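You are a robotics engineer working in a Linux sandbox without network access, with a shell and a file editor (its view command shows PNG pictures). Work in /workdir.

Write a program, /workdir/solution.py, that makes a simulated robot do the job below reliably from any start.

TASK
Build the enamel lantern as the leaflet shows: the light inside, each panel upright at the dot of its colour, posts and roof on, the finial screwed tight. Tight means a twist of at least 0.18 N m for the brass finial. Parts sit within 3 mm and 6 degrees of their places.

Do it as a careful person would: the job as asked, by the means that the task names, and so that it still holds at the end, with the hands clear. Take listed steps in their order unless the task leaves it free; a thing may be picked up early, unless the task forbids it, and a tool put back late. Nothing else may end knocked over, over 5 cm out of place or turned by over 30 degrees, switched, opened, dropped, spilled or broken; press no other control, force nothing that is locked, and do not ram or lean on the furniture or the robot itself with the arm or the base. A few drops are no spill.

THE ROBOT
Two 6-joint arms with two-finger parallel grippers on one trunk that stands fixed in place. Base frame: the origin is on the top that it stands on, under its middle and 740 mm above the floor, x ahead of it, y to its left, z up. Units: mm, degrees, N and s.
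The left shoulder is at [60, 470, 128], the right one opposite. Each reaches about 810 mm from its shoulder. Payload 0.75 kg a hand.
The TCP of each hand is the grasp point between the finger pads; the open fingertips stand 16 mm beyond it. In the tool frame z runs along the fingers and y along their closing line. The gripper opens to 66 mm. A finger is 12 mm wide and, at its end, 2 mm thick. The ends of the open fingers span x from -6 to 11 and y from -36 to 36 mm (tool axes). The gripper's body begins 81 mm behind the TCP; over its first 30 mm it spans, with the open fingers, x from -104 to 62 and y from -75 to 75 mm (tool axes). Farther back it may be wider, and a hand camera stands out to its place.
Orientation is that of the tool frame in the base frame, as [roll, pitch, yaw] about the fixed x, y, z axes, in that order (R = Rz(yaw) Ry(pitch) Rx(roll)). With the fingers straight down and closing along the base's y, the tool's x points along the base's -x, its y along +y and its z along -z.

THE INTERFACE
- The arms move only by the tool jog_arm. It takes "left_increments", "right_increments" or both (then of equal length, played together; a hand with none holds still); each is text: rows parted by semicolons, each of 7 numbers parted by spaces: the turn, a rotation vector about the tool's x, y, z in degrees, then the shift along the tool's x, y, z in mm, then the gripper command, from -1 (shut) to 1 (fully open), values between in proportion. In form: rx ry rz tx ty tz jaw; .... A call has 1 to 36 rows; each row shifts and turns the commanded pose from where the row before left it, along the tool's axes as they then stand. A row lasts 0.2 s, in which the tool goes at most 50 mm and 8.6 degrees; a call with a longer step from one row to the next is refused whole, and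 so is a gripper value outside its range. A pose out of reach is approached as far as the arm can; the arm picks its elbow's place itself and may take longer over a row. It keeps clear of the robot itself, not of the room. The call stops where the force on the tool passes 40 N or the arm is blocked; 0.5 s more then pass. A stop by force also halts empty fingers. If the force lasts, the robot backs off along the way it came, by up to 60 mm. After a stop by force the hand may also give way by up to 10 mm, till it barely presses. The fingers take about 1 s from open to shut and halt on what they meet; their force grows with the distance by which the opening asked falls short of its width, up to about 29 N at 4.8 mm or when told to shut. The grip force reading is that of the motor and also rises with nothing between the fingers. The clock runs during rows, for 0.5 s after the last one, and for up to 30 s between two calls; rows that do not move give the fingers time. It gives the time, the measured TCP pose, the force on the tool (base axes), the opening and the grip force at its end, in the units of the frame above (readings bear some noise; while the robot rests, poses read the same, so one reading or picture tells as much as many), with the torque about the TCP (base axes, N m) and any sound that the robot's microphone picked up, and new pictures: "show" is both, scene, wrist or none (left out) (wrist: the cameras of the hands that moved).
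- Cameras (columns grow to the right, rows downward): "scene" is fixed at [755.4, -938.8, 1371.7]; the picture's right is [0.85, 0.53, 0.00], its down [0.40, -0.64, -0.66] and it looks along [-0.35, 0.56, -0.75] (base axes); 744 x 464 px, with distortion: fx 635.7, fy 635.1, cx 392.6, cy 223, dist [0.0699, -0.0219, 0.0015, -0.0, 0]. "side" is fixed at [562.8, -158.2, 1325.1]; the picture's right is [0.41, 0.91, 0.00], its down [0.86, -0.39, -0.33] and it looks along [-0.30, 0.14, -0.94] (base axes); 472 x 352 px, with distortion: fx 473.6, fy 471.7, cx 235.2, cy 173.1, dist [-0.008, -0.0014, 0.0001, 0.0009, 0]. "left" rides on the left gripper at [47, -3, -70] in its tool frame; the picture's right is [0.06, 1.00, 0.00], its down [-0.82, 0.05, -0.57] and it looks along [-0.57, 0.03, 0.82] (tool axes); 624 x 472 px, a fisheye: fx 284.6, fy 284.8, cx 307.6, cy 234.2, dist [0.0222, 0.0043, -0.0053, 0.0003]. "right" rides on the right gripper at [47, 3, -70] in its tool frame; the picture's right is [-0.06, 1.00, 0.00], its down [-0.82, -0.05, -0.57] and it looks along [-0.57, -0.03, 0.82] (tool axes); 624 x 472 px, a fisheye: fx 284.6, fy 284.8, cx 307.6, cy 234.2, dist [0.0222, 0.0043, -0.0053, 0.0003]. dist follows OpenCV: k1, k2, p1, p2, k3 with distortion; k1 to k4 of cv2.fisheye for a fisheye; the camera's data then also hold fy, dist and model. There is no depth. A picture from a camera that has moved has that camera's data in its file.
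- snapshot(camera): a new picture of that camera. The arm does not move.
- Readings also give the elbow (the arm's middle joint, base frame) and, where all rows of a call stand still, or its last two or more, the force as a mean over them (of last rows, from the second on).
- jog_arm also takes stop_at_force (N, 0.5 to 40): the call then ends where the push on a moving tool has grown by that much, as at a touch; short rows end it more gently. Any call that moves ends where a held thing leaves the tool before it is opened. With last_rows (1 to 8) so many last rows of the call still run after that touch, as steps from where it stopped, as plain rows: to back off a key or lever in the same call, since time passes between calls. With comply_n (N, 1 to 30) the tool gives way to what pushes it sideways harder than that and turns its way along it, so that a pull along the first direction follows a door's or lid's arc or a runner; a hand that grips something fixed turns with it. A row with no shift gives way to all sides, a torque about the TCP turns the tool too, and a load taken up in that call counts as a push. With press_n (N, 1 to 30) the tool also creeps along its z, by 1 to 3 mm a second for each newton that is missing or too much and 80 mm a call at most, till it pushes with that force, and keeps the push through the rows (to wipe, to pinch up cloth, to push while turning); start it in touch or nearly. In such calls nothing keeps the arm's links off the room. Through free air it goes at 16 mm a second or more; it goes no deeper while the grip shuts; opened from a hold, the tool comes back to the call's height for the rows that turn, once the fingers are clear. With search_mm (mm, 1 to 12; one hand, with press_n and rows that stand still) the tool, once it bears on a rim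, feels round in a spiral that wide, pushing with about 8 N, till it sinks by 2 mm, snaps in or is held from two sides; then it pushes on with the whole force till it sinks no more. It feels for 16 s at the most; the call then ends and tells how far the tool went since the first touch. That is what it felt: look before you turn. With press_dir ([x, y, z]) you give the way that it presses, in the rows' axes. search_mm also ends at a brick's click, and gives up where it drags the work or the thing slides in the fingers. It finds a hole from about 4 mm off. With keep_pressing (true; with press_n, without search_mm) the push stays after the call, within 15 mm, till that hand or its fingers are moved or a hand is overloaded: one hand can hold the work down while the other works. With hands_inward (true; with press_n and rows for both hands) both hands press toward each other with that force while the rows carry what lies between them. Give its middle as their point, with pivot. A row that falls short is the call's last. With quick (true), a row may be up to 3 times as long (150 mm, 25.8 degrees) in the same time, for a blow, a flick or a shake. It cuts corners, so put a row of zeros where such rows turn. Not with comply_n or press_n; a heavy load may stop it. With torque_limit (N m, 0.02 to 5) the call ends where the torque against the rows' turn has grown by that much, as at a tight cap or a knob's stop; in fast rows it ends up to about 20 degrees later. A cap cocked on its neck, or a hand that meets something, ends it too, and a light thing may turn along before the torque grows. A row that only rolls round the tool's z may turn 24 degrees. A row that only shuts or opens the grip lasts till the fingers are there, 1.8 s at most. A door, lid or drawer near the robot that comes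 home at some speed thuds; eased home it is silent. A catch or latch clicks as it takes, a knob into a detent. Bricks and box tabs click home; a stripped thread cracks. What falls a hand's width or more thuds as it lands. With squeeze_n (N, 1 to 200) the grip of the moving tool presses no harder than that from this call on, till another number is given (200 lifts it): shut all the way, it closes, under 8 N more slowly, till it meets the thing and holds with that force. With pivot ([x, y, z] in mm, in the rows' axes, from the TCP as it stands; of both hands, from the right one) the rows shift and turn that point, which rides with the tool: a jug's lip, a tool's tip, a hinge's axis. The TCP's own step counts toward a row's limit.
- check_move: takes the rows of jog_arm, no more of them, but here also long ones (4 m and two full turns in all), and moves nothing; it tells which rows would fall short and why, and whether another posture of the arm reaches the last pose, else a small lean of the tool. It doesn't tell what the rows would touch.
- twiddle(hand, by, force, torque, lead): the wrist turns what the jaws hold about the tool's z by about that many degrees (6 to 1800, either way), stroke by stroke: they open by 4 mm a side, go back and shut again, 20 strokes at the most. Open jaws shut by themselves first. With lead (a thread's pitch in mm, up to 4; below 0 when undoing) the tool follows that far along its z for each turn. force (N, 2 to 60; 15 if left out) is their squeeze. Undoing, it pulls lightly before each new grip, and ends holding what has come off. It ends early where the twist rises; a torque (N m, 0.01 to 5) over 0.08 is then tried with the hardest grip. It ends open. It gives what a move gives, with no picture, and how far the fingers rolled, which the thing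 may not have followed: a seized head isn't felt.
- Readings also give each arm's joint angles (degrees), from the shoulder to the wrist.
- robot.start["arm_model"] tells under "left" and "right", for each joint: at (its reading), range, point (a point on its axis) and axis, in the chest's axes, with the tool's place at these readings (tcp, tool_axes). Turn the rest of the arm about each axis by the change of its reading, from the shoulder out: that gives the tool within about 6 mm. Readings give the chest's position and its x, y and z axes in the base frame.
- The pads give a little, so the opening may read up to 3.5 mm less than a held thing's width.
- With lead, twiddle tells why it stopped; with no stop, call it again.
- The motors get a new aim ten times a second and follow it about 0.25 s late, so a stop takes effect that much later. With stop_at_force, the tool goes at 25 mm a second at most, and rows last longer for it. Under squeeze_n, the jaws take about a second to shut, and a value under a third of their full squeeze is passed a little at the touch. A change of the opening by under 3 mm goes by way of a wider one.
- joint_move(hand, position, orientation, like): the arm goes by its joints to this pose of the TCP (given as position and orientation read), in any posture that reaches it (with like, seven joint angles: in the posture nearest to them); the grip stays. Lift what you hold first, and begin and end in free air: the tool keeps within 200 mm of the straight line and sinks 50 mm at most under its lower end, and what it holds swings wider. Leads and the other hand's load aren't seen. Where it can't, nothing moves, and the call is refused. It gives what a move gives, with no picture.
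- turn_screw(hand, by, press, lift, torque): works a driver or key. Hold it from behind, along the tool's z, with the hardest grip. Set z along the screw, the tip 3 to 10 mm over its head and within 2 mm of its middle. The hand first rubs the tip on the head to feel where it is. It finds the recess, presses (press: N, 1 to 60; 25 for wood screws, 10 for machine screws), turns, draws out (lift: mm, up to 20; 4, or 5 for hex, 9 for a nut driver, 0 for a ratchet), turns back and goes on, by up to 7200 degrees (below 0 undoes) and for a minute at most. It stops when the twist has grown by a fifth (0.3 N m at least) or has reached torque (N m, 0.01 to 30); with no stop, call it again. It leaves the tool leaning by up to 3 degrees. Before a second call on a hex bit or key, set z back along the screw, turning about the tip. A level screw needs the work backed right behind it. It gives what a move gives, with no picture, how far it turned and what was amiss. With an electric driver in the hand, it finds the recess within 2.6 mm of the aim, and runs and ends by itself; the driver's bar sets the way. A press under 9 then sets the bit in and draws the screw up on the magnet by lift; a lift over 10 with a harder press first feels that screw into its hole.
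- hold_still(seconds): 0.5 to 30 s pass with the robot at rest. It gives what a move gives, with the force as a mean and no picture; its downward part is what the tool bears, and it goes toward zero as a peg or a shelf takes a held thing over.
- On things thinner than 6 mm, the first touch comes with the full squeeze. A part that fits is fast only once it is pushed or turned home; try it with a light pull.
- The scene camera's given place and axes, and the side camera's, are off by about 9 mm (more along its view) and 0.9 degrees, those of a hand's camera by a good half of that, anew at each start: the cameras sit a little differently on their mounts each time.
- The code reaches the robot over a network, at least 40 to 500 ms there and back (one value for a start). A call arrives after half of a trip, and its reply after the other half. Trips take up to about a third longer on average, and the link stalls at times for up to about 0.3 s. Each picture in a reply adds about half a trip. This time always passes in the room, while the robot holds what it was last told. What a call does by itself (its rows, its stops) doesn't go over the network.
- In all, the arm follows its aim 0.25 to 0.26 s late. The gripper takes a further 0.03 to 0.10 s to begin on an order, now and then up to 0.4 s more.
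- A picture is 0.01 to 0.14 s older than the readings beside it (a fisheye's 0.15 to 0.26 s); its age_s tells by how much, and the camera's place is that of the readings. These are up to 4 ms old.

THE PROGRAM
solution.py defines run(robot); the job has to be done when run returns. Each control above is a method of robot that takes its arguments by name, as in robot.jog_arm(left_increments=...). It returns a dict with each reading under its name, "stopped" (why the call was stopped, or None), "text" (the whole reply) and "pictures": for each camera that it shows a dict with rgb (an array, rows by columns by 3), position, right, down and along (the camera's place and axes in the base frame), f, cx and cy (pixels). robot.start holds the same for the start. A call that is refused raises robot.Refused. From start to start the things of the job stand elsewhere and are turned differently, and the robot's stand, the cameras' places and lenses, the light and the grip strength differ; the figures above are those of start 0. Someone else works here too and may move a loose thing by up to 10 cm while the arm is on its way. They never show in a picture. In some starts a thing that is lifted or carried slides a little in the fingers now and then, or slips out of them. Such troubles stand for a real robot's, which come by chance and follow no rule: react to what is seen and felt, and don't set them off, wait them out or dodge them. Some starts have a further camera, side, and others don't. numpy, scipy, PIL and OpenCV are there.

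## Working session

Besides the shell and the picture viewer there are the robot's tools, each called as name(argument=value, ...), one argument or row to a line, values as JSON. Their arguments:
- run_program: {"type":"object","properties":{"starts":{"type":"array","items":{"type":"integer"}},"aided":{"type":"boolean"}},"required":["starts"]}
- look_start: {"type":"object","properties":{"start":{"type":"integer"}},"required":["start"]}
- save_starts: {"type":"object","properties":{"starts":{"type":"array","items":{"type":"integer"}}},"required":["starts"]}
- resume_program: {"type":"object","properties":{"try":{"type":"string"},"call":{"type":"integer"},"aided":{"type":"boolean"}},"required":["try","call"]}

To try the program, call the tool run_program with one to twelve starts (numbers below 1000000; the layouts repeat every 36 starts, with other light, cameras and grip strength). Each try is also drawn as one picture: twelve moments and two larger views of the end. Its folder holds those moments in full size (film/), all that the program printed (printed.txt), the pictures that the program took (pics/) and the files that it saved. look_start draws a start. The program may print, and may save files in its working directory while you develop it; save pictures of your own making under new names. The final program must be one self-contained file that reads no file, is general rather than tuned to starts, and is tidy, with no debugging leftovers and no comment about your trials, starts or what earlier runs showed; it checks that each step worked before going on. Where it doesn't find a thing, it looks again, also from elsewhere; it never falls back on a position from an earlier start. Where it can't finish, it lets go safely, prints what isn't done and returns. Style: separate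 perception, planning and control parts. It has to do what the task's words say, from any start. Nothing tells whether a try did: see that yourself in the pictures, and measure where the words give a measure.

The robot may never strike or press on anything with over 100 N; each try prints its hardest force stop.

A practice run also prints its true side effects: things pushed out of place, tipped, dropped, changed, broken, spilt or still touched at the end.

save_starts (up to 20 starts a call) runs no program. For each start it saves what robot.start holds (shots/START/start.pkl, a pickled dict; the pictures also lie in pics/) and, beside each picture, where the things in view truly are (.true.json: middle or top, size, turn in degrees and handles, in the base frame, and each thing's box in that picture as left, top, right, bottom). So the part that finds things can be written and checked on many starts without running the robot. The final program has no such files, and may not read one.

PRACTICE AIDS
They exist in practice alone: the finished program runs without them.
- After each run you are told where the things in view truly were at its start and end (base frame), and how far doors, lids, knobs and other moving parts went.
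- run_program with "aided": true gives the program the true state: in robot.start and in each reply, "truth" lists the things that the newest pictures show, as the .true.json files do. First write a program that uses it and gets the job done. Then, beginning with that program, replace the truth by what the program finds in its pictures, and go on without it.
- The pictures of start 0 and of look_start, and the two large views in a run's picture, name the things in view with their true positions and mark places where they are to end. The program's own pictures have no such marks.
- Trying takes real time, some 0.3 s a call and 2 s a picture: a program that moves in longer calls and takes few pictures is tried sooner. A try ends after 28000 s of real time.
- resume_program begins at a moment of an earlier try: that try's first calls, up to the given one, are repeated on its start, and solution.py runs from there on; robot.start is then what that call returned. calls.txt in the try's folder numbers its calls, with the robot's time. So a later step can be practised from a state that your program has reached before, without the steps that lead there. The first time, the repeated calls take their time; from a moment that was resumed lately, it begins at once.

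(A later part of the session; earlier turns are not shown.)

View /workdir/pics/m.png

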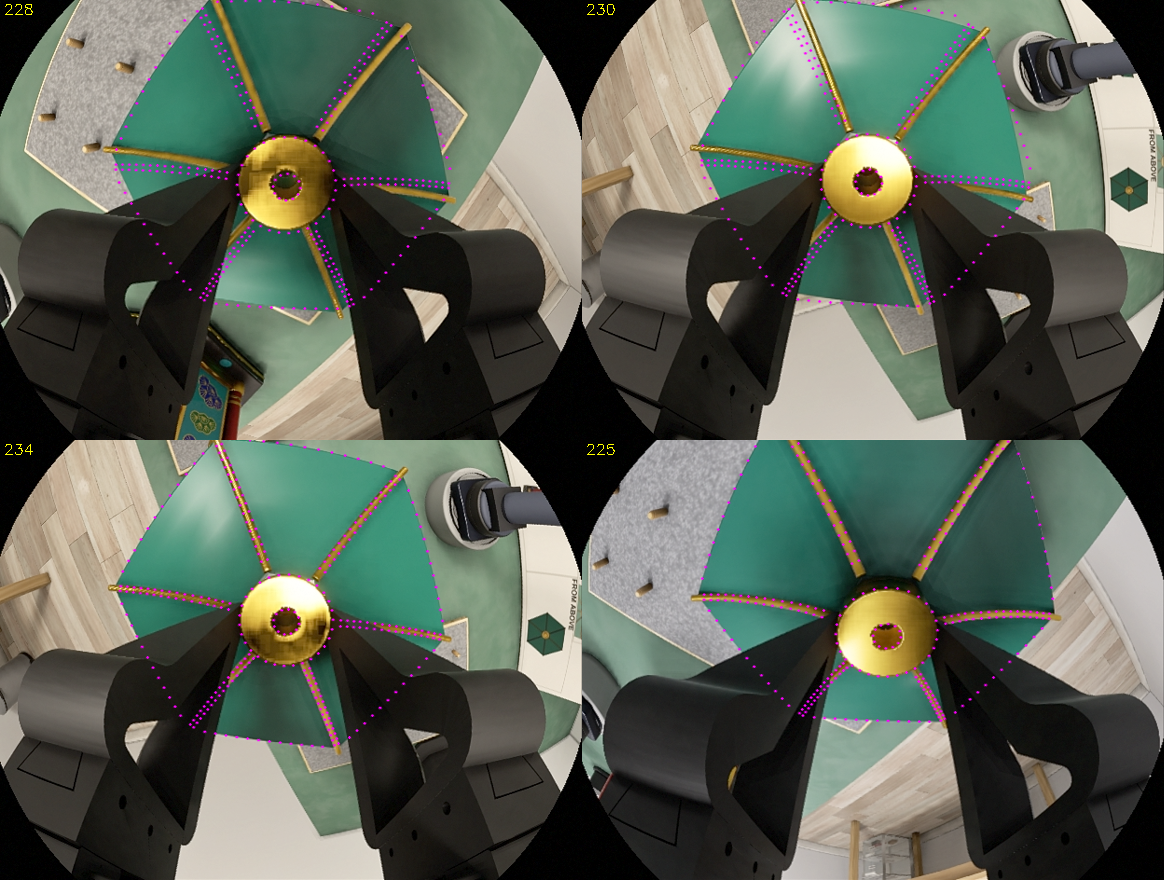

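```bash
cd /workdir; ls; wc -l src/*.py; cat build.py; ls dev; ls runs | tail -20
```

```text
build.py
dev
pics
runs
shots
solution.py
src
start0
summ.py
summ2.py
   156 src/10_geometry.py
   124 src/20_robot.py
   122 src/30_kit.py
   260 src/35_parts.py
   507 src/40_perception.py
   394 src/50_planning.py
   161 src/60_control.py
   222 src/70_survey.py
   271 src/80_fitting.py
   176 src/90_job.py
  2393 total
import glob,sys,re
src=''.join(open(f).read() for f in sorted(glob.glob('/workdir/src/*.py'))).rstrip()+'\n'
clean=''.join(l for l in src.splitlines(True) if not re.match(r'\s*(log|note|mark)\(',l))
open('/workdir/dev/sol.py','w').write(clean)
compile(clean,'sol.py','exec')
if len(sys.argv)>1:
    if sys.argv[1]=='final': src=clean
    else:
        src+='\n\n'+open('/workdir/dev/hooks.py').read()
        for a in sys.argv[1:]:
            if '=' in a: src+='\n'+a+'\n'
            elif a!='dev': src+='\n\n'+open(f'/workdir/dev/{a}.py').read()
    open('/workdir/solution.py','w').write(src)
    compile(src,'solution.py','exec')
print(clean.count('\n'),'lines')
V.npy
__pycache__
crop.py
d16.pkl
e1.py
ed.py
edge0.py
fits7.pkl
hooks.py
kin0.py
lay.py
ld.py
lg.sh
lib0.py
mount.pkl
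mounts7.pkl
mv.py
nv.py
o1.txt
o2.txt
old_job.py
shapes0.py
sheet.py
sm.py
sol.py
spots.npy
src_0
st.py
t1.py
t10.py
t11.py
t12.py
t13.py
t14.py
t15.py
t16.py
t17.py
t18.py
t2.py
t20.py
t21.py
t22.py
t23.py
t24.py
t25.py
t26.py
t27.py
t28.py
t29.py
t3.py
t30.py
t31.py
t32.py
t33.py
t34.py
t35.py
t36.py
t37.py
t38.py
t4.py
t40.py
t41.py
t42.py
t43.py
t44.py
t45.py
t46.py
t47.py
t48.py
t5.py
t50.py
t51.py
t52.py
t53.py
t54.py
t55.py
t56.py
t57.py
t6.py
t7.py
t8.py
t9.py
tex_blue.npy
tex_teal.npy
tex_yellow.npy
tr.py
undefined.py
v0.py
x1.py
x2.py
x3.py
x4.py
x5.py
015_start6
016_start6
017_start6
018_start6
019_start6
020_start6
021_start6
022_start6
023_start6
024_start6
025_start6
026_start6
027_start6
028_start6
029_start36
029_start39
029_start43
029_start52
029_start57
029_start58
```

```bash
cd /workdir; cat src/0*.py src/10_geometry.py src/20_robot.py src/30_kit.py 2>/dev/null
```

```text
"""Builds the enamel lantern with two arms, guided by their hand cameras.

The file has five parts: geometry, models (of the robot and of the kit), perception, planning and
control; the job at the end ties them together.  Units are mm, degrees, N and s.  A pose is a 4 x 4
matrix, and a twist is six numbers: a rotation vector, then a shift.
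"""
import itertools
from collections import namedtuple
from dataclasses import dataclass

import cv2
import numpy as np
from numpy.linalg import inv, norm
from scipy.optimize import least_squares, linear_sum_assignment
from scipy.spatial.transform import Rotation


class Trouble(Exception):
    """A step did not work out; the text says what was seen or felt."""


class Stop(Trouble):
    """The robot ended a move early."""


# ----------------------------------------------------------------------------------------------
# Geometry
# ----------------------------------------------------------------------------------------------

X, Y, Z = np.eye(3)


def turn(vector):
    """The rotation matrix of a rotation vector."""
    return cv2.Rodrigues(np.radians(np.asarray(vector, float)))[0]


def frame(rotation=np.eye(3), position=(0, 0, 0)):
    pose = np.eye(4)
    pose[:3, :3], pose[:3, 3] = rotation, position
    return pose


def motion(six):
    return frame(turn(six[:3]), six[3:])


def motions(sixes):
    poses = np.tile(np.eye(4), (len(sixes), 1, 1))
    poses[:, :3, :3], poses[:, :3, 3] = Rotation.from_rotvec(sixes[:, :3], degrees=True).as_matrix(), sixes[:, 3:]
    return poses


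def twist(pose):
    return np.r_[Rotation.from_matrix(pose[:3, :3]).as_rotvec(degrees=True), pose[:3, 3]]


def spun(angle, axis=Z):
    return frame(turn(angle * axis))


def shifted(pose, offset):
    return frame(pose[:3, :3], pose[:3, 3] + offset)


def carry(pose, points):
    return np.asarray(points) @ pose[:3, :3].T + pose[:3, 3]


def carry_each(poses, points):
    return points @ poses[:, :3, :3].transpose(0, 2, 1) + poses[:, None, :3, 3]


def ramp(values, zero, one):
    return np.clip((values - zero) / (one - zero), 0, 1)


def unit(vectors):
    return vectors / (norm(vectors, axis=-1, keepdims=True) + 1e-12)


def heading(angle):
    """Level unit vectors at these angles from the x axis."""
    angle = np.radians(angle)
    return np.stack([np.cos(angle), np.sin(angle), np.zeros_like(angle)], -1)


def bearing(vector):
    return np.degrees(np.arctan2(vector[1], vector[0]))


def angle_between(a, b):
    return np.degrees(np.arctan2(norm(np.cross(a, b)), np.dot(a, b)))


def wrapped(angle, period=360):
    return (angle + period / 2) % period - period / 2


def levelled(pose):
    """The pose with its z axis set upright by the least turn."""
    axis = pose[:3, 2]
    return frame(turn(unit(np.cross(axis, Z)) * angle_between(axis, Z)) @ pose[:3, :3], pose[:3, 3])


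class Solid(namedtuple("Solid", "pose half rounding")):
    """A box about its pose whose upright edges are rounded, so that it can also be a cylinder."""

    @classmethod
    def box(cls, low, high):
        low, high = np.array(low, float), np.array(high, float)
        return cls(frame(position=(low + high) / 2), (high - low) / 2, 0)

    @classmethod
    def cylinder(cls, radius, bottom, top, at=(0, 0)):
        half = np.array([radius, radius, (top - bottom) / 2])
        return cls(frame(position=(at[0], at[1], (top + bottom) / 2)), half, radius)

    def moved(self, pose):
        return Solid(pose @ self.pose, self.half, self.rounding)

    def local(self, points):
        return (points - self.pose[:3, 3]) @ self.pose[:3, :3]

    def distance(self, points):
        """How far the points lie outside; negative inside."""
        over = abs(self.local(points)) - self.half
        x, y, z = over[..., 0] + self.rounding, over[..., 1] + self.rounding, over[..., 2]
        side = (np.hypot(np.maximum(x, 0), np.maximum(y, 0)) + np.minimum(np.maximum(x, y), 0)
                - self.rounding)
        return np.hypot(np.maximum(side, 0), np.maximum(z, 0)) + np.minimum(np.maximum(side, z), 0)

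    def hides(self, eye, points, margin=1.0):
        """Which points lie behind the solid, seen from the eye."""
        start = self.local(eye)
        rays = self.local(points) - start + 1e-9
        half = self.half + margin
        low, high = (-half - start) / rays, (half - start) / rays
        enter = np.maximum(np.minimum(low, high).max(1), 0)
        leave = np.minimum(np.maximum(low, high).min(1), 1 - 3 / norm(rays, axis=1))
        hidden = enter < leave
        if self.rounding:
            nearest = np.clip(-(rays[:, :2] @ start[:2]) / (rays[:, :2] ** 2).sum(1), enter, leave)
            hidden &= norm(start[:2] + nearest[:, None] * rays[:, :2], axis=1) < half[0]
        return hidden

    def outline(self):
        """Points whose convex hull is the solid."""
        if self.rounding:
            ring = self.rounding * heading(np.arange(0, 360, 30))
            points = np.vstack([ring + self.half[2] * Z, ring - self.half[2] * Z])
        else:
            points = np.array(list(itertools.product((-1, 1), repeat=3))) * self.half
        return carry(self.pose, points)


# ----------------------------------------------------------------------------------------------
# Model of the robot
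# ----------------------------------------------------------------------------------------------

UPPER_ARM = np.array([60.0, 0.0, 300.0])
FOREARM = 300.0
WRIST_TO_TCP = 199.5
FULL_OPENING = 66.0
PAD = np.array([4.5, 0.0, 12.0])  # where the fingers bear on a thing, in the tool frame

# The part of the joints' ranges that is used: off their stops, the stretched arm and the straight wrist.
JOINT_LOW = np.array([-120, -80, 30, -115, 20, -168])
JOINT_HIGH = np.array([120, 66, 165, 115, 121, 168])

# One finger's corners in the tool frame; y counts outward from its pad.
FINGER = {"heel": (-23.28, 6.12, -45.05), "far tip": (-0.99, -0.13, 15.87),
          "near tip": (10.1, -0.05, 15.98), "nail": (9.35, 3.6, 12.47), "back": (18.05, 22.96, -31.24),
          "window 1": (9.99, 6.93, -43.3), "window 2": (6.21, 5.23, -24.27),
          "window 3": (-2.96, 7.63, -55.55), "window 4": (8.02, 7.43, -55.57)}


def tool_rotation(yaw, lean=0.0, roll=0.0):
    """Fingers down, the camera looking toward the yaw; leaning tips the fingers back toward it."""
    return turn(yaw * Z) @ np.diag([-1.0, 1.0, -1.0]) @ turn(lean * Y) @ turn(roll * X)


class Arm:
    """An arm's kinematics, with the errors of its readings and of its camera's mount."""

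    def __init__(self, side, start):
        self.side = side
        self.sign = 1 if side == "right" else -1
        self.shoulder = np.array([60.0, -470.0 * self.sign, 128.0])
        self.offsets = np.zeros(6)
        self.shift = np.zeros(3)
        self.rest = self.joints(frame(tool_rotation(60 * self.sign), (300, -430 * self.sign, 260)))
        picture = start["pictures"][side]
        axes = Rotation.from_matrix(np.c_[picture["right"], picture["down"], picture["along"]])
        self.mount = inv(self.read_pose(start)) @ frame(axes.as_matrix(), picture["position"])

    def read_pose(self, reply):
        rotation = Rotation.from_euler("xyz", reply[self.side + "_orientation"], degrees=True)
        return frame(rotation.as_matrix(), reply[self.side + "_position"])

    def links(self, joints):
        """The upper arm's corner, the elbow, the wrist and the tool's pose, by the drawing."""
        upper = turn(self.sign * joints[0] * Z) @ turn(joints[1] * Y)
        lower = upper @ turn(joints[2] * Y)
        tool = (lower @ turn(self.sign * joints[3] * Z) @ turn(joints[4] * Y)
                @ turn(self.sign * joints[5] * Z))
        elbow = self.shoulder + upper @ UPPER_ARM
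        wrist = elbow + FOREARM * lower[:, 2]
        return self.shoulder + UPPER_ARM[2] * upper[:, 2], elbow, wrist, frame(tool, wrist + WRIST_TO_TCP * tool[:, 2])

    def drawn_pose(self, joints):
        return self.links(joints)[-1]

    def drawn_joints(self, pose):
        """The inverse of drawn_pose; beyond reach the arm comes out stretched."""
        wrist = pose[:3, 3] - WRIST_TO_TCP * pose[:3, 2] - self.shoulder
        upper = norm(UPPER_ARM)
        kink = np.arctan2(UPPER_ARM[0], UPPER_ARM[2])
        bend = np.arccos(np.clip((wrist @ wrist - upper ** 2 - FOREARM ** 2) / (2 * upper * FOREARM), -1, 1))
        rise = (np.arctan2(norm(wrist[:2]), wrist[2]) - kink
                - np.arctan2(FOREARM * np.sin(bend), upper + FOREARM * np.cos(bend)))
        swing, rise, bend = bearing(wrist), np.degrees(rise), np.degrees(bend + kink)
        rest = (turn(swing * Z) @ turn((rise + bend) * Y)).T @ pose[:3, :3]
        return np.array([self.sign * swing, rise, bend, self.sign * bearing(rest[:, 2]),
                         np.degrees(np.arccos(np.clip(rest[2, 2], -1, 1))),
                         self.sign * bearing((-rest[2, 0], rest[2, 1]))])

    def pose(self, joints):
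        """Where the tool truly is at these readings."""
        return shifted(self.drawn_pose(joints + self.offsets), self.shift)

    def joints(self, pose, spare=0.0):
        """The readings at which the tool truly has this pose; None where that is out of range."""
        joints = self.drawn_joints(shifted(pose, -self.shift)) - self.offsets
        joints[5] = wrapped(joints[5])
        if np.all(joints >= JOINT_LOW + spare) and np.all(joints <= JOINT_HIGH - spare):
            return joints
        return None

    def stretched_joints(self, pose, spare):
        """The same, with the fingers tipped away from the shoulder as little as it takes to get there."""
        axis = unit(np.cross(pose[:3, 3] - self.shoulder, Z))
        for angle in range(0, 31, 2):
            joints = self.joints(frame(turn(angle * axis) @ pose[:3, :3], pose[:3, 3]), spare)
            if joints is not None:
                return joints
        return None


def ball_row(a, b, count):
    """Balls (x, y, z, radius) evenly from a to b."""
    return np.linspace(a, b, count)


def finger_balls(opening):
    one = np.vstack([ball_row((0.2, 1.1, 14.8, 1.2), (-21, 10, -45, 4), 14),
                     ball_row((8.9, 1.1, 14.8, 1.2), (15, 10, -45, 4), 14),
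                     ball_row((1, 2.5, 11, 1.5), (-14, 19, -32, 4), 8),
                     ball_row((8.2, 2.5, 11, 1.5), (14.5, 19, -32, 4), 8),
                     ball_row((-14, 20, -48, 14), (14, 20, -48, 14), 3),
                     ball_row((-14, 20, -68, 14), (14, 20, -68, 14), 3)]) + [0, opening / 2, 0, 0]
    return np.vstack([one, one * [1, -1, 1, 1]])


BODY_BALLS = np.vstack([
    *(ball_row((x, -66, -87, 10), (x, 66, -87, 10), 11) for x in (-8, 8)),  # the fingers' rail
    ball_row((51, 0, -82, 11), (20, 0, -86, 6), 4),  # the camera
    *(ball_row((-32, y, -95, 10), (-32, y, -125, 10), 3) for y in (-14, 14)),  # the motor
    *(ball_row((-103, y, -103, 9), (-70, y, -121, 11), 4) for y in (-14, 0, 14)),  # the box on its bracket
    *(ball_row((-112, y, -115, 9), (-45, y, -128, 9), 5) for y in (-14, 14)),
    ball_row((-5, 0, -125, 34), (-5, 0, -WRIST_TO_TCP, 42), 4)]) + [0, 0, 0, 3]

TABLE = Solid.box((-440, -650, -100), (375, 650, 0))
FIXTURES = [Solid.cylinder(24, 0, 900), Solid.cylinder(52, 0, 95),  # the trunk and its foot
            *(Solid.cylinder(70, 0, 190, (60, y)) for y in (-470, 470)),  # the shoulders
            *(Solid.cylinder(112, 0, 22, (60, y)) for y in (-470, 470)),  # their feet
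            Solid.box((-440, -230, 0), (-100, 230, 320)),  # the leaflet
            Solid.box((-500, 640, 0), (900, 700, 900)), Solid.box((-500, -900, 0), (-300, 700, 900))]  # walls


# ----------------------------------------------------------------------------------------------
# Models of the kit
# ----------------------------------------------------------------------------------------------

class Edges(namedtuple("Edges", "points along outward tint")):
    """Samples of a thing's edges.  The mix of red, green and blue in tint falls off outward; the
    shorter the tint, the more any other change of colour counts too."""

    @classmethod
    def of(cls, points, along, outward, tint):
        return cls(*(np.broadcast_to(np.asarray(a, float), np.shape(points))
                     for a in (points, along, outward, tint)))

    @classmethod
    def line(cls, a, b, outward, tint, count):
        points = np.linspace(a, b, 2 * count + 1)[1::2]
        return cls.of(points, unit(np.subtract(b, a)), outward, tint)

    @classmethod
    def circle(cls, centre, radius, tint, count, outward=1):
        spokes = heading(np.arange(count) * 360 / count)
        return cls.of(np.add(centre, radius * spokes), np.cross(Z, spokes), outward * spokes, tint)

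    @classmethod
    def join(cls, pieces):
        return cls(*map(np.vstack, zip(*pieces)))

    def turned(self, rotation):
        return Edges(self.points @ rotation.T, self.along @ rotation.T, self.outward @ rotation.T, self.tint)

    def where(self, keep):
        return Edges(*(a[keep] for a in self))

    def drop(self, changes):
        """How much these changes of colour, one for each sample, look like the edge."""
        return (changes * self.tint).sum(-1) + np.maximum(1 - norm(self.tint, axis=1), 0) * norm(changes, axis=-1)


ANY = (0, 0, 0)
BRIGHT = (0.7, 0.7, 0)
DARK = (-0.58, -0.58, -0.58)
GOLDEN = (0.6, 0.35, -0.72)
GLOSSY = (0.2, 0.12, -0.24)
RED = (0.45, -0.45, 0)


class Fingers:
    """Both fingers as their own camera sees them."""

    def __init__(self, opening):
        self.corners = {name: np.add(at, opening / 2 * Y) for name, at in FINGER.items()}

    def edges(self, eye):
        one = Edges.join([Edges.line(self.corners[a], self.corners[b], outward, DARK, count)
                          for a, b, outward, count in (("heel", "far tip", -Y, 18),
                                                       ("far tip", "near tip", Z - Y, 5),
                                                       ("nail", "back", X + Y, 18),
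                                                       ("window 1", "window 2", -X, 6),
                                                       ("window 3", "window 4", Z, 6))])
        return Edges.join([one, one.turned(np.diag([1, -1, 1]))])

    def outlines(self):
        corners = [self.corners[name] for name in ("heel", "far tip", "near tip", "nail", "back")]
        inner = corners[1][1]
        corners += [(x, inner + y, z) for x, y, z in
                    ((27, 10, -42), (27, 34, -42), (22, 34, -70), (-20, 34, -75), (-26, 7, -75))]
        one = np.vstack([np.linspace(a, b, 8) for a, b in zip(corners, np.roll(corners, -1, 0))])
        return one, one * [1, -1, 1]


class Base:
    """The base, with its frame on the table and x toward a corner."""
    name = "base"
    PLATE, RAIL_TOP, PIN_TOP, ROD_TOP = 18.0, 29.0, 53.0, 187.0
    SLOT, DOT, PIN = 57.15, 71.74, 66.0
    SIDES = np.arange(30, 390, 60)
    CORNERS = np.arange(0, 360, 60)
    plate = Solid.cylinder(92, 0, 18)
    rod = Solid.cylinder(4, 0, ROD_TOP)

    def __init__(self, with_rod=True):
        self.with_rod, self.middle = with_rod, self.RAIL_TOP * Z
        side = [Edges.circle((self.DOT, 0, self.PLATE), 5.35, ANY, 12),
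                Edges.line((79.7, -40, self.PLATE), (79.7, 40, self.PLATE), X, ANY, 12)]
        side += [Edges.line((x, -20, self.RAIL_TOP), (x, 20, self.RAIL_TOP), way * X, BRIGHT, 10)
                 for x, way in ((50.77, -1), (53.56, 1), (60.74, -1), (63.56, 1))]
        corner = [Edges.circle((self.PIN, 0, self.RAIL_TOP), 8.04, BRIGHT, 20),
                  Edges.circle((self.PIN, 0, self.PIN_TOP), 2.15, BRIGHT, 8)]
        sector = Edges.join([Edges.join(side).turned(turn(30 * Z)), *corner])
        self.all_edges = Edges.join([sector.turned(turn(a * Z)) for a in self.CORNERS])
        self.pins = [Solid.cylinder(3.3, 0, self.PIN_TOP, at) for at in self.PIN * heading(self.CORNERS)]
        self.solids = [self.plate, Solid.cylinder(72, 0, self.RAIL_TOP), self.rod, *self.pins]
        self.marks = [("gleam", 1, self.hexagon((52.2, 62.1), self.RAIL_TOP)),
                      ("gleam", -1, self.hexagon((42, 57.15, 70), self.RAIL_TOP)),
                      ("brass", 0.3, self.hexagon((52.2, 62.1), self.RAIL_TOP)),
                      ("grey", 0.3, self.hexagon((30, 42, 75), self.PLATE))]

    def slot(self, index):
        return spun(self.SIDES[index]) @ frame(position=(self.SLOT, 0, self.PLATE))

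    def pin(self, index):
        return spun(self.CORNERS[index]) @ frame(position=(self.PIN, 0, self.RAIL_TOP))

    def dot(self, index):
        return carry(spun(self.SIDES[index]), rings((0, 2.5), (self.PLATE,), 4) + self.DOT * X)

    def hexagon(self, apothems, height):
        return np.array([turn(a * Z) @ (x, y, height) for a in self.SIDES for x in apothems
                         for y in np.linspace(-0.5 * x, 0.5 * x, 5)])

    def edges(self, eye):
        low = self.all_edges.where(~self.rod.hides(eye, self.all_edges.points))
        return Edges.join([low, self.rod_edges(eye)]) if self.with_rod else low

    def rod_edges(self, eye):
        across = unit(np.cross(Z, eye))
        cap = Edges.circle(self.ROD_TOP * Z, 3.1, ANY, 36)
        return Edges.join([cap.where(cap.outward @ eye < 0),
                           *(Edges.line(3.65 * side + 110 * Z, 3.65 * side + 184 * Z, side, GOLDEN, 18)
                             for side in (across, -across))])
```

```bash
cd /workdir; cat src/35_parts.py
```

```text
BASE = Base()
TRAY_TOP = 10.0


def rings(radii, heights, count=8):
    return np.array([r * spoke + z * Z for r in radii for z in heights
                     for spoke in heading(np.arange(count) * 360 / count + z)])


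def grid(xs, ys, zs):
    return np.array(list(itertools.product(xs, ys, zs)), float)


def grip(height, lean, roll=0, yaw=0):
    """The tool's pose in a part's frame with the pads across its axis at this height."""
    rotation = tool_rotation(yaw, lean, roll)
    return frame(rotation, height * Z - rotation @ PAD)


def grips(height, leans):
    return [grip(height, lean) for lean in leans]


class Part:
    """A loose part.  Its frame lies in the middle of its bottom, with z up as it is to stand.

    Each kind has a width between the fingers, grips to fit it by, balls that stand in for it when
    carried, stances in which it is laid out, and marks: (colour, weight, points) that tell it from
    its surroundings.  Its entry is the height above its seat at which it starts into the lantern."""
    turns = range(0, 360, 15)  # the turns about z that leave it the same
    run_up, aside = 30.0, 0.0  # how far above its entry and out from it the hand takes aim
    bite = 4.5  # how far past its entry it must be to count as started in
    release, short = -2.0, 4.5  # the height above its seat to which it is led, and how far short it may stop
    slop = (0.3, 0.3, 0.1, 4, 4, 1.5)  # the twist by which it may differ from a stance
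    give = (0.5, 8, 0.5, 3, 0.3, 4)  # the twist by which it may shift between the pads
    leeway = (3.5, 3, 3)  # how far the hand may be off its grip
    raising_grips = []  # those by which it can be taken lying and set down standing
    table_grips = []  # those by which it can be moved on the table
    stances, lying = [np.eye(4)], []  # how it stands on the table, and how it lies there
    topples = False  # whether it may lie from the start
    clear_outline = 0.3  # with less than this score for its outline, a load may have slid
    holder, picture = None, None

    def __init__(self, solid):
        self.solids, self.middle, self.height = [solid], solid.pose[:3, 3], 2 * solid.half[2]

    def tipped(self, tilt, rise, step):
        """Stances with the axis tilted and the middle that high above the table."""
        return [shifted(spun(yaw) @ spun(tilt, Y), rise * Z) @ frame(position=-self.middle)
                for yaw in range(0, 360, step)]

    def rests(self, fallen=False):
        """Its stances on the table and on a tray."""
        stances = self.stances + self.lying * (fallen or self.topples)
        return [shifted(stance, level * Z) for level in (0, TRAY_TOP) for stance in stances]


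class Lathe(Part):
    """A round part.  profile runs up its outside as (radius, height); each of its bands is a
    circle on it as (radius, height, normal, outward, tint), the directions as (radial, axial)."""
    profile, tint, bands = (), ANY, ()

    def __init__(self):
        self.profile = np.array(self.profile, float)
        super().__init__(Solid.cylinder(self.profile[:, 0].max(), 0, self.profile[-1, 1]))
        self.runs = np.diff(self.profile, axis=0)
        self.normals = unit(self.runs[:, ::-1] * [1, -1])

    def edges(self, eye):
        spokes = heading(bearing(eye) + np.arange(0, 360, 9))

        def facing(normal, radius, height):
            return normal[0] * (spokes @ eye - radius) + normal[1] * (eye[2] - height) > 0

        def circle(radius, height, outward, tint):
            return Edges.of(radius * spokes + height * Z, np.cross(Z, spokes),
                            outward[0] * spokes + outward[1] * Z, tint)

        pieces = []
        for k, (normal, corner) in enumerate(zip(self.normals, self.profile)):
            cosine = (normal @ corner - normal[1] * eye[2]) / (normal[0] * norm(eye[:2]) + 1e-9)
            if abs(cosine) < 1:
                for spoke in heading(bearing(eye) + np.degrees(np.arccos(cosine)) * np.array([-1, 1])):
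                    a, b, outward = (r * spoke + z * Z for r, z in (corner, self.profile[k + 1], normal))
                    pieces.append(Edges.line(a, b, outward, self.tint, int(norm(b - a) / 3) + 1))
            before = self.normals[k - 1]
            if k and self.runs[k] @ before < 0:
                folds = facing(normal, *corner) != facing(before, *corner)
                pieces.append(circle(*corner, normal + before, self.tint).where(folds))
        outline = Edges.join(pieces)
        rays = outline.points[:, None] + np.arange(-30, 31, 2)[:, None] * unit(outline.points - eye)[:, None]
        depth = np.interp(rays[..., 2], *self.profile.T[::-1], 0, 0) - norm(rays[..., :2], axis=2)
        return Edges.join([outline.where(depth.max(1) < 0.6), *(
            circle(radius, height, outward, tint).where(facing(normal, *(0.15 * norm(eye) * np.array(normal)
                                                                        + (radius, height))))
            for radius, height, normal, outward, tint in self.bands)])


class Light(Lathe):
    name, width, tint, topples = "light", 39.0, BRIGHT, True
    entry = Base.ROD_TOP - Base.PLATE
    slop = (12, 12, 0.1, 4, 4, 4)
    profile = ((0, 0), (19.6, 0), (19.3, 32), (18, 34.3), (8.8, 37.6), (0, 37.61))
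    bands = ((4.5, 37.6, (0, 1), (-1, 0), BRIGHT), (4.5, 0, (0, -1), (-1, 0), BRIGHT),
             (19.6, 8.2, (1, 0), (0, -1), (0.5, 0.3, -0.8)))

    def __init__(self):
        super().__init__()
        self.stances, self.lying = self.stances + self.tipped(26, 20, 60), self.tipped(90, 19.6, 30)
        around = np.vstack([rings((27,), (0, 19, 36)), rings((14,), (-8, 45))])
        self.marks = [("cream", 0.7, rings((16,), (14, 22, 31))), ("cream", -0.6, around),
                      ("pale", 0.7, rings((17,), (2, 18, 31))), ("pale", -0.6, around)]
        self.balls = np.array([[0, 0, 19, 24.0]])
        self.grips = self.table_grips = grips(25, (50, 55, 45, 0, -45, 90, -90))
        self.raising_grips = grips(25, (50, -45))


class Finial(Lathe):
    name, width, tint, topples = "finial", 26.5, GLOSSY, True
    THREAD_START, PITCH = 182.4, 1.25
    entry, bite, run_up = Base.ROD_TOP - THREAD_START, 2.8, 20.0
    give, leeway = (0.2, 0.5, 0.2, 2, 0.3, 3), (1.8, 2.5, 1.7)
    slop = (12, 12, 0.1, 4, 4, 4)
    profile = ((0, 0), (11.2, 0), (11.2, 3), (13.25, 6.3), (13.25, 16), (11, 19.3), (6.2, 22.5), (8.4, 28.4),
               (5.2, 34.6), (1.4, 38.5), (0, 39))

    def __init__(self):
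        super().__init__()
        self.stances, self.lying = self.stances + self.tipped(111, 12, 30), self.tipped(90, 13.25, 30)
        self.marks = [("brass", 1, np.vstack([rings((10,), (3, 10, 16)), rings((4,), (27, 32), 6)])),
                      ("brass", -0.8, np.vstack([rings((18,), (3, 16)), rings((13,), (25, 35)), rings((8,), (-6,))]))]
        self.balls = np.array([[0, 0, 11, 15.0], [0, 0, 30, 9]])
        self.grips = [frame(tool_rotation(0), (2.5, 0, 20))]
        self.raising_grips = grips(12, (42, -45, -52, -58))
        self.table_grips = grips(12, (0, 25)) + self.raising_grips + grips(12, (90, -90, 110, -110, 125, -125))


class Post(Lathe):
    name, width, tint = "post", 16.0, RED
    entry, aside, release = Base.PIN_TOP - Base.RAIL_TOP, 14.0, 12.0
    holder = Solid.cylinder(4, -10, 24)
    give = (0.25, 0.4, 0.2, 1, 0.2, 4)
    profile = ((0, 0), (7.9, 0), (7.9, 104), (6.9, 105), (0, 105))
    bands = ((7.9, 5, (1, 0), (0, -1), (0, 1, 0)), (7.9, 14, (1, 0), (0, 1), (0, 1, 0)))

    def __init__(self):
        super().__init__()
        self.lying = self.tipped(90, 7.9, 10)
        self.marks = [("red", 1, rings((5,), (20, 45, 70, 90, 102), 4)),
                      ("red", -0.7, rings((13,), (20, 60, 100, 112), 6))]
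        self.balls = ball_row((0, 0, 8, 8), (0, 0, 97, 8), 10)
        self.grips = grips(97, (-25, -35, -15, -45, 0))
        self.raising_grips = grips(97, (-45, -55, 45))
        self.table_grips = self.grips + self.raising_grips + grips(52, (90, -90))


class Panel(Part):
    """A panel, with x through its faces.  Its picture is painted from ellipses on a ground colour,
    each as (across, up, half width, half height, colour); tint tells the ground from the frame."""
    width, turns = 46.0, (0, 180)
    entry, release = Base.RAIL_TOP - Base.PLATE, 1.0
    slop = (0.2, 1, 5, 4, 4, 1.5)
    holder = Solid.box((-10, -22, -10), (10, 22, 15))
    FACE = grid([3.15], np.r_[-21.6, np.linspace(-18, 18, 13), 21.6], np.linspace(3.5, 111.5, 28))

    def __init__(self, name="panel", tint=ANY, ground=None, ellipses=()):
        super().__init__(Solid.box((-3, -23, 0), (3, 23, 114)))
        self.name, self.tint = name, tint
        self.stances, self.lying = [spun(yaw) for yaw in range(0, 180, 10)], self.tipped(90, 3, 10)
        self.enamel = grid([0], np.linspace(-17, 17, 9), np.linspace(22, 104, 18))
        self.marks = [("enamel", 0.7, grid([0], (-18, -6, 6, 18), (25, 50, 75, 100))),
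                      ("brass", 1, np.vstack([grid([0], range(-20, 21, 5), [113]),
                                              grid([0], (-22, 22), (30, 60, 85, 105))])),
                      ("enamel", -0.8, np.vstack([grid([0], (-29, 29), (30, 60, 90, 110)),
                                                  grid((-10, 10), (-15, 0, 15), (115, 125))]))]
        self.balls = np.c_[grid([0], (-20, -7, 7, 20), np.linspace(3, 111, 9)), np.full(36, 3.5)]
        self.raising_grips = [shifted(grip(105, lean), np.sign(lean) * 4.2 * X) for lean in (45, -45, -55)]
        self.grips = grips(102, (0, 8, -10)) + grips(105, (0, 8, -10, 15, 40, -20, -30)) + self.raising_grips
        self.table_grips = self.grips + [shifted(grip(57, 90), 2.2 * X)]
        if ground:
            _, across, up = self.FACE.T
            paint = np.tile(np.array(ground, float), (len(up), 1))
            for y, z, wide, high, colour in ellipses:
                paint += ramp(np.hypot((across - y) / wide, (up - z) / high), 1.12, 0.88)[:, None] * (colour - paint)
            paint[(abs(across) > 20.2) | (abs(up - 58.1) > 51.1)] = 100, 78, 38
            self.picture = paint.reshape(15, 28, 3)

    def edges(self, eye):
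        """At a grazing angle the brass frame mirrors its background, so only the enamel's edge counts."""
        half, axes = np.array([2.9, 23, 57]), np.eye(3)
        slant = abs(eye[0]) / norm(eye - self.middle)
        front = {(k, way): way * (eye - self.middle)[k] > half[k] for k in range(3) for way in (-1, 1)}
        pieces = []
        for (i, a), (j, b) in itertools.combinations(front, 2):
            rim, top = front[i, a] != front[j, b], (j, b) == (2, 1)
            if i != j and (rim and (top or slant > 0.22 or front[1, -1] or front[1, 1]) or top and front[i, a]):
                outward, along = a * axes[i] + b * axes[j], axes[3 - i - j] * half
                at = self.middle + outward * half
                pieces.append(Edges.line(at - along, at + along, outward, GLOSSY if rim else ANY,
                                         int(norm(along) / 4) + 7))
        if slant > 0.06:
            face, side, end = [3.15 * np.sign(eye[0]), 0, 58.1], 20.2 * Y, 51.1 * Z
            pieces += [Edges.line(face + out - along, face + out + along, out, self.tint, int(norm(along) / 3) + 6)
                       for out, along in [(side, end), (-side, end), (-end, side), (end, side)][:3 + (slant > 0.22)]]
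        return Edges.join(pieces)


class Roof(Part):
    """The roof, with x toward a corner."""
    name, width, turns = "roof", 34.0, range(0, 360, 60)
    SEAT = 127.7
    entry = 53.0
    slop = (1, 1, 4, 4, 4, 1.5)
    RIB = np.array([(90, 0, 12.8), (72, 0, 14.5), (54, 0, 18.8), (36, 0, 24.6), (22, 0, 31.7)])
    hub = Solid.cylinder(17, 20, 46)

    def __init__(self):
        super().__init__(Solid.cylinder(90, 0, 16))
        self.solids += [Solid.cylinder(55, 0, 24), self.hub]
        self.height = 46.0
        self.stances = [spun(yaw) for yaw in range(0, 60, 4)]
        ribs = np.vstack([self.RIB @ turn(a * Z).T for a in self.turns])
        faces = np.vstack([self.RIB * [0.8, 1, 1] @ turn((a + 30) * Z).T for a in self.turns])
        self.marks = [("teal", 1, faces), ("brass", 0.6, ribs), ("brass", 0.3, rings((11,), (46,))),
                      ("teal", -0.5, 88 * heading(Base.SIDES) + 10 * Z)]
        self.balls = np.c_[np.vstack([rings((84,), (8,), 24), rings((50,), (12,), 8)]), np.full(32, 8.0)]
        self.grips = self.table_grips = [grip(41, lean, yaw=yaw) for lean in (0, 15, -15, 30, -30) for yaw in (30, 0)]

    def edges(self, eye):
        pieces = []
        for angle in self.turns:
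            rib = self.RIB @ turn(angle * Z).T
            for a, b in zip(rib, rib[1:]):
                side = unit(np.cross(b - a, eye - a))
                if unit(eye - a) @ unit(np.cross(heading(angle + 90), b - a)) > 0.15:
                    pieces += [Edges.line(a + 1.3 * way, b + 1.3 * way, way, GOLDEN, 4) for way in (side, -side)]
            if eye[2] > 0.4 * norm(eye):
                pieces.append(Edges.line((81.2, -40, 10), (81.2, 40, 10), X, ANY, 12).turned(turn((angle + 30) * Z)))
        top = [Edges.circle(46 * Z, 17, ANY, 30), Edges.circle(46 * Z, 4.65, BRIGHT, 12, -1)]
        if not pieces:
            return Edges.join(top)
        low = Edges.join(pieces)
        return Edges.join([low.where(~self.hub.hides(eye, low.points)), *top])


LIGHT, FINIAL, POST, ROOF, ANY_PANEL = Light(), Finial(), Post(), Roof(), Panel()
PINK, IVORY, NAVY, OCHRE = (143, 86, 78), (160, 142, 112), (43, 36, 52), (150, 120, 70)
PANELS = {
    "yellow": Panel("yellow panel", ANY, (146, 116, 25), [
        (0, 91.5, 12, 12, PINK), (0, 62, 8.8, 8.8, IVORY), (0, 33, 12, 12, PINK),
        (0, 91.5, 4.5, 4.5, OCHRE), (0, 62, 3.8, 3.8, OCHRE), (0, 33, 4.5, 4.5, OCHRE)]),
    "blue": Panel("blue panel", (-0.5, -0.35, 0.75), (20, 21, 66), [
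        (0, 99.5, 6.4, 6.4, (112, 20, 12)), (-10.5, 55, 8, 7, IVORY), (11, 52, 8.5, 8.5, IVORY),
        (-0.5, 56, 3.5, 14, IVORY)]),
    "teal": Panel("teal panel", (-0.78, 0.15, 0.55), (26, 65, 64), [
        (-4, 93.5, 11.5, 9, NAVY), (8.5, 87, 6.5, 9, NAVY), (0.7, 63, 13, 8, (45, 60, 30)),
        (-4, 35, 11.5, 9, NAVY), (8.5, 28.5, 6.5, 9, NAVY)]),
}
```

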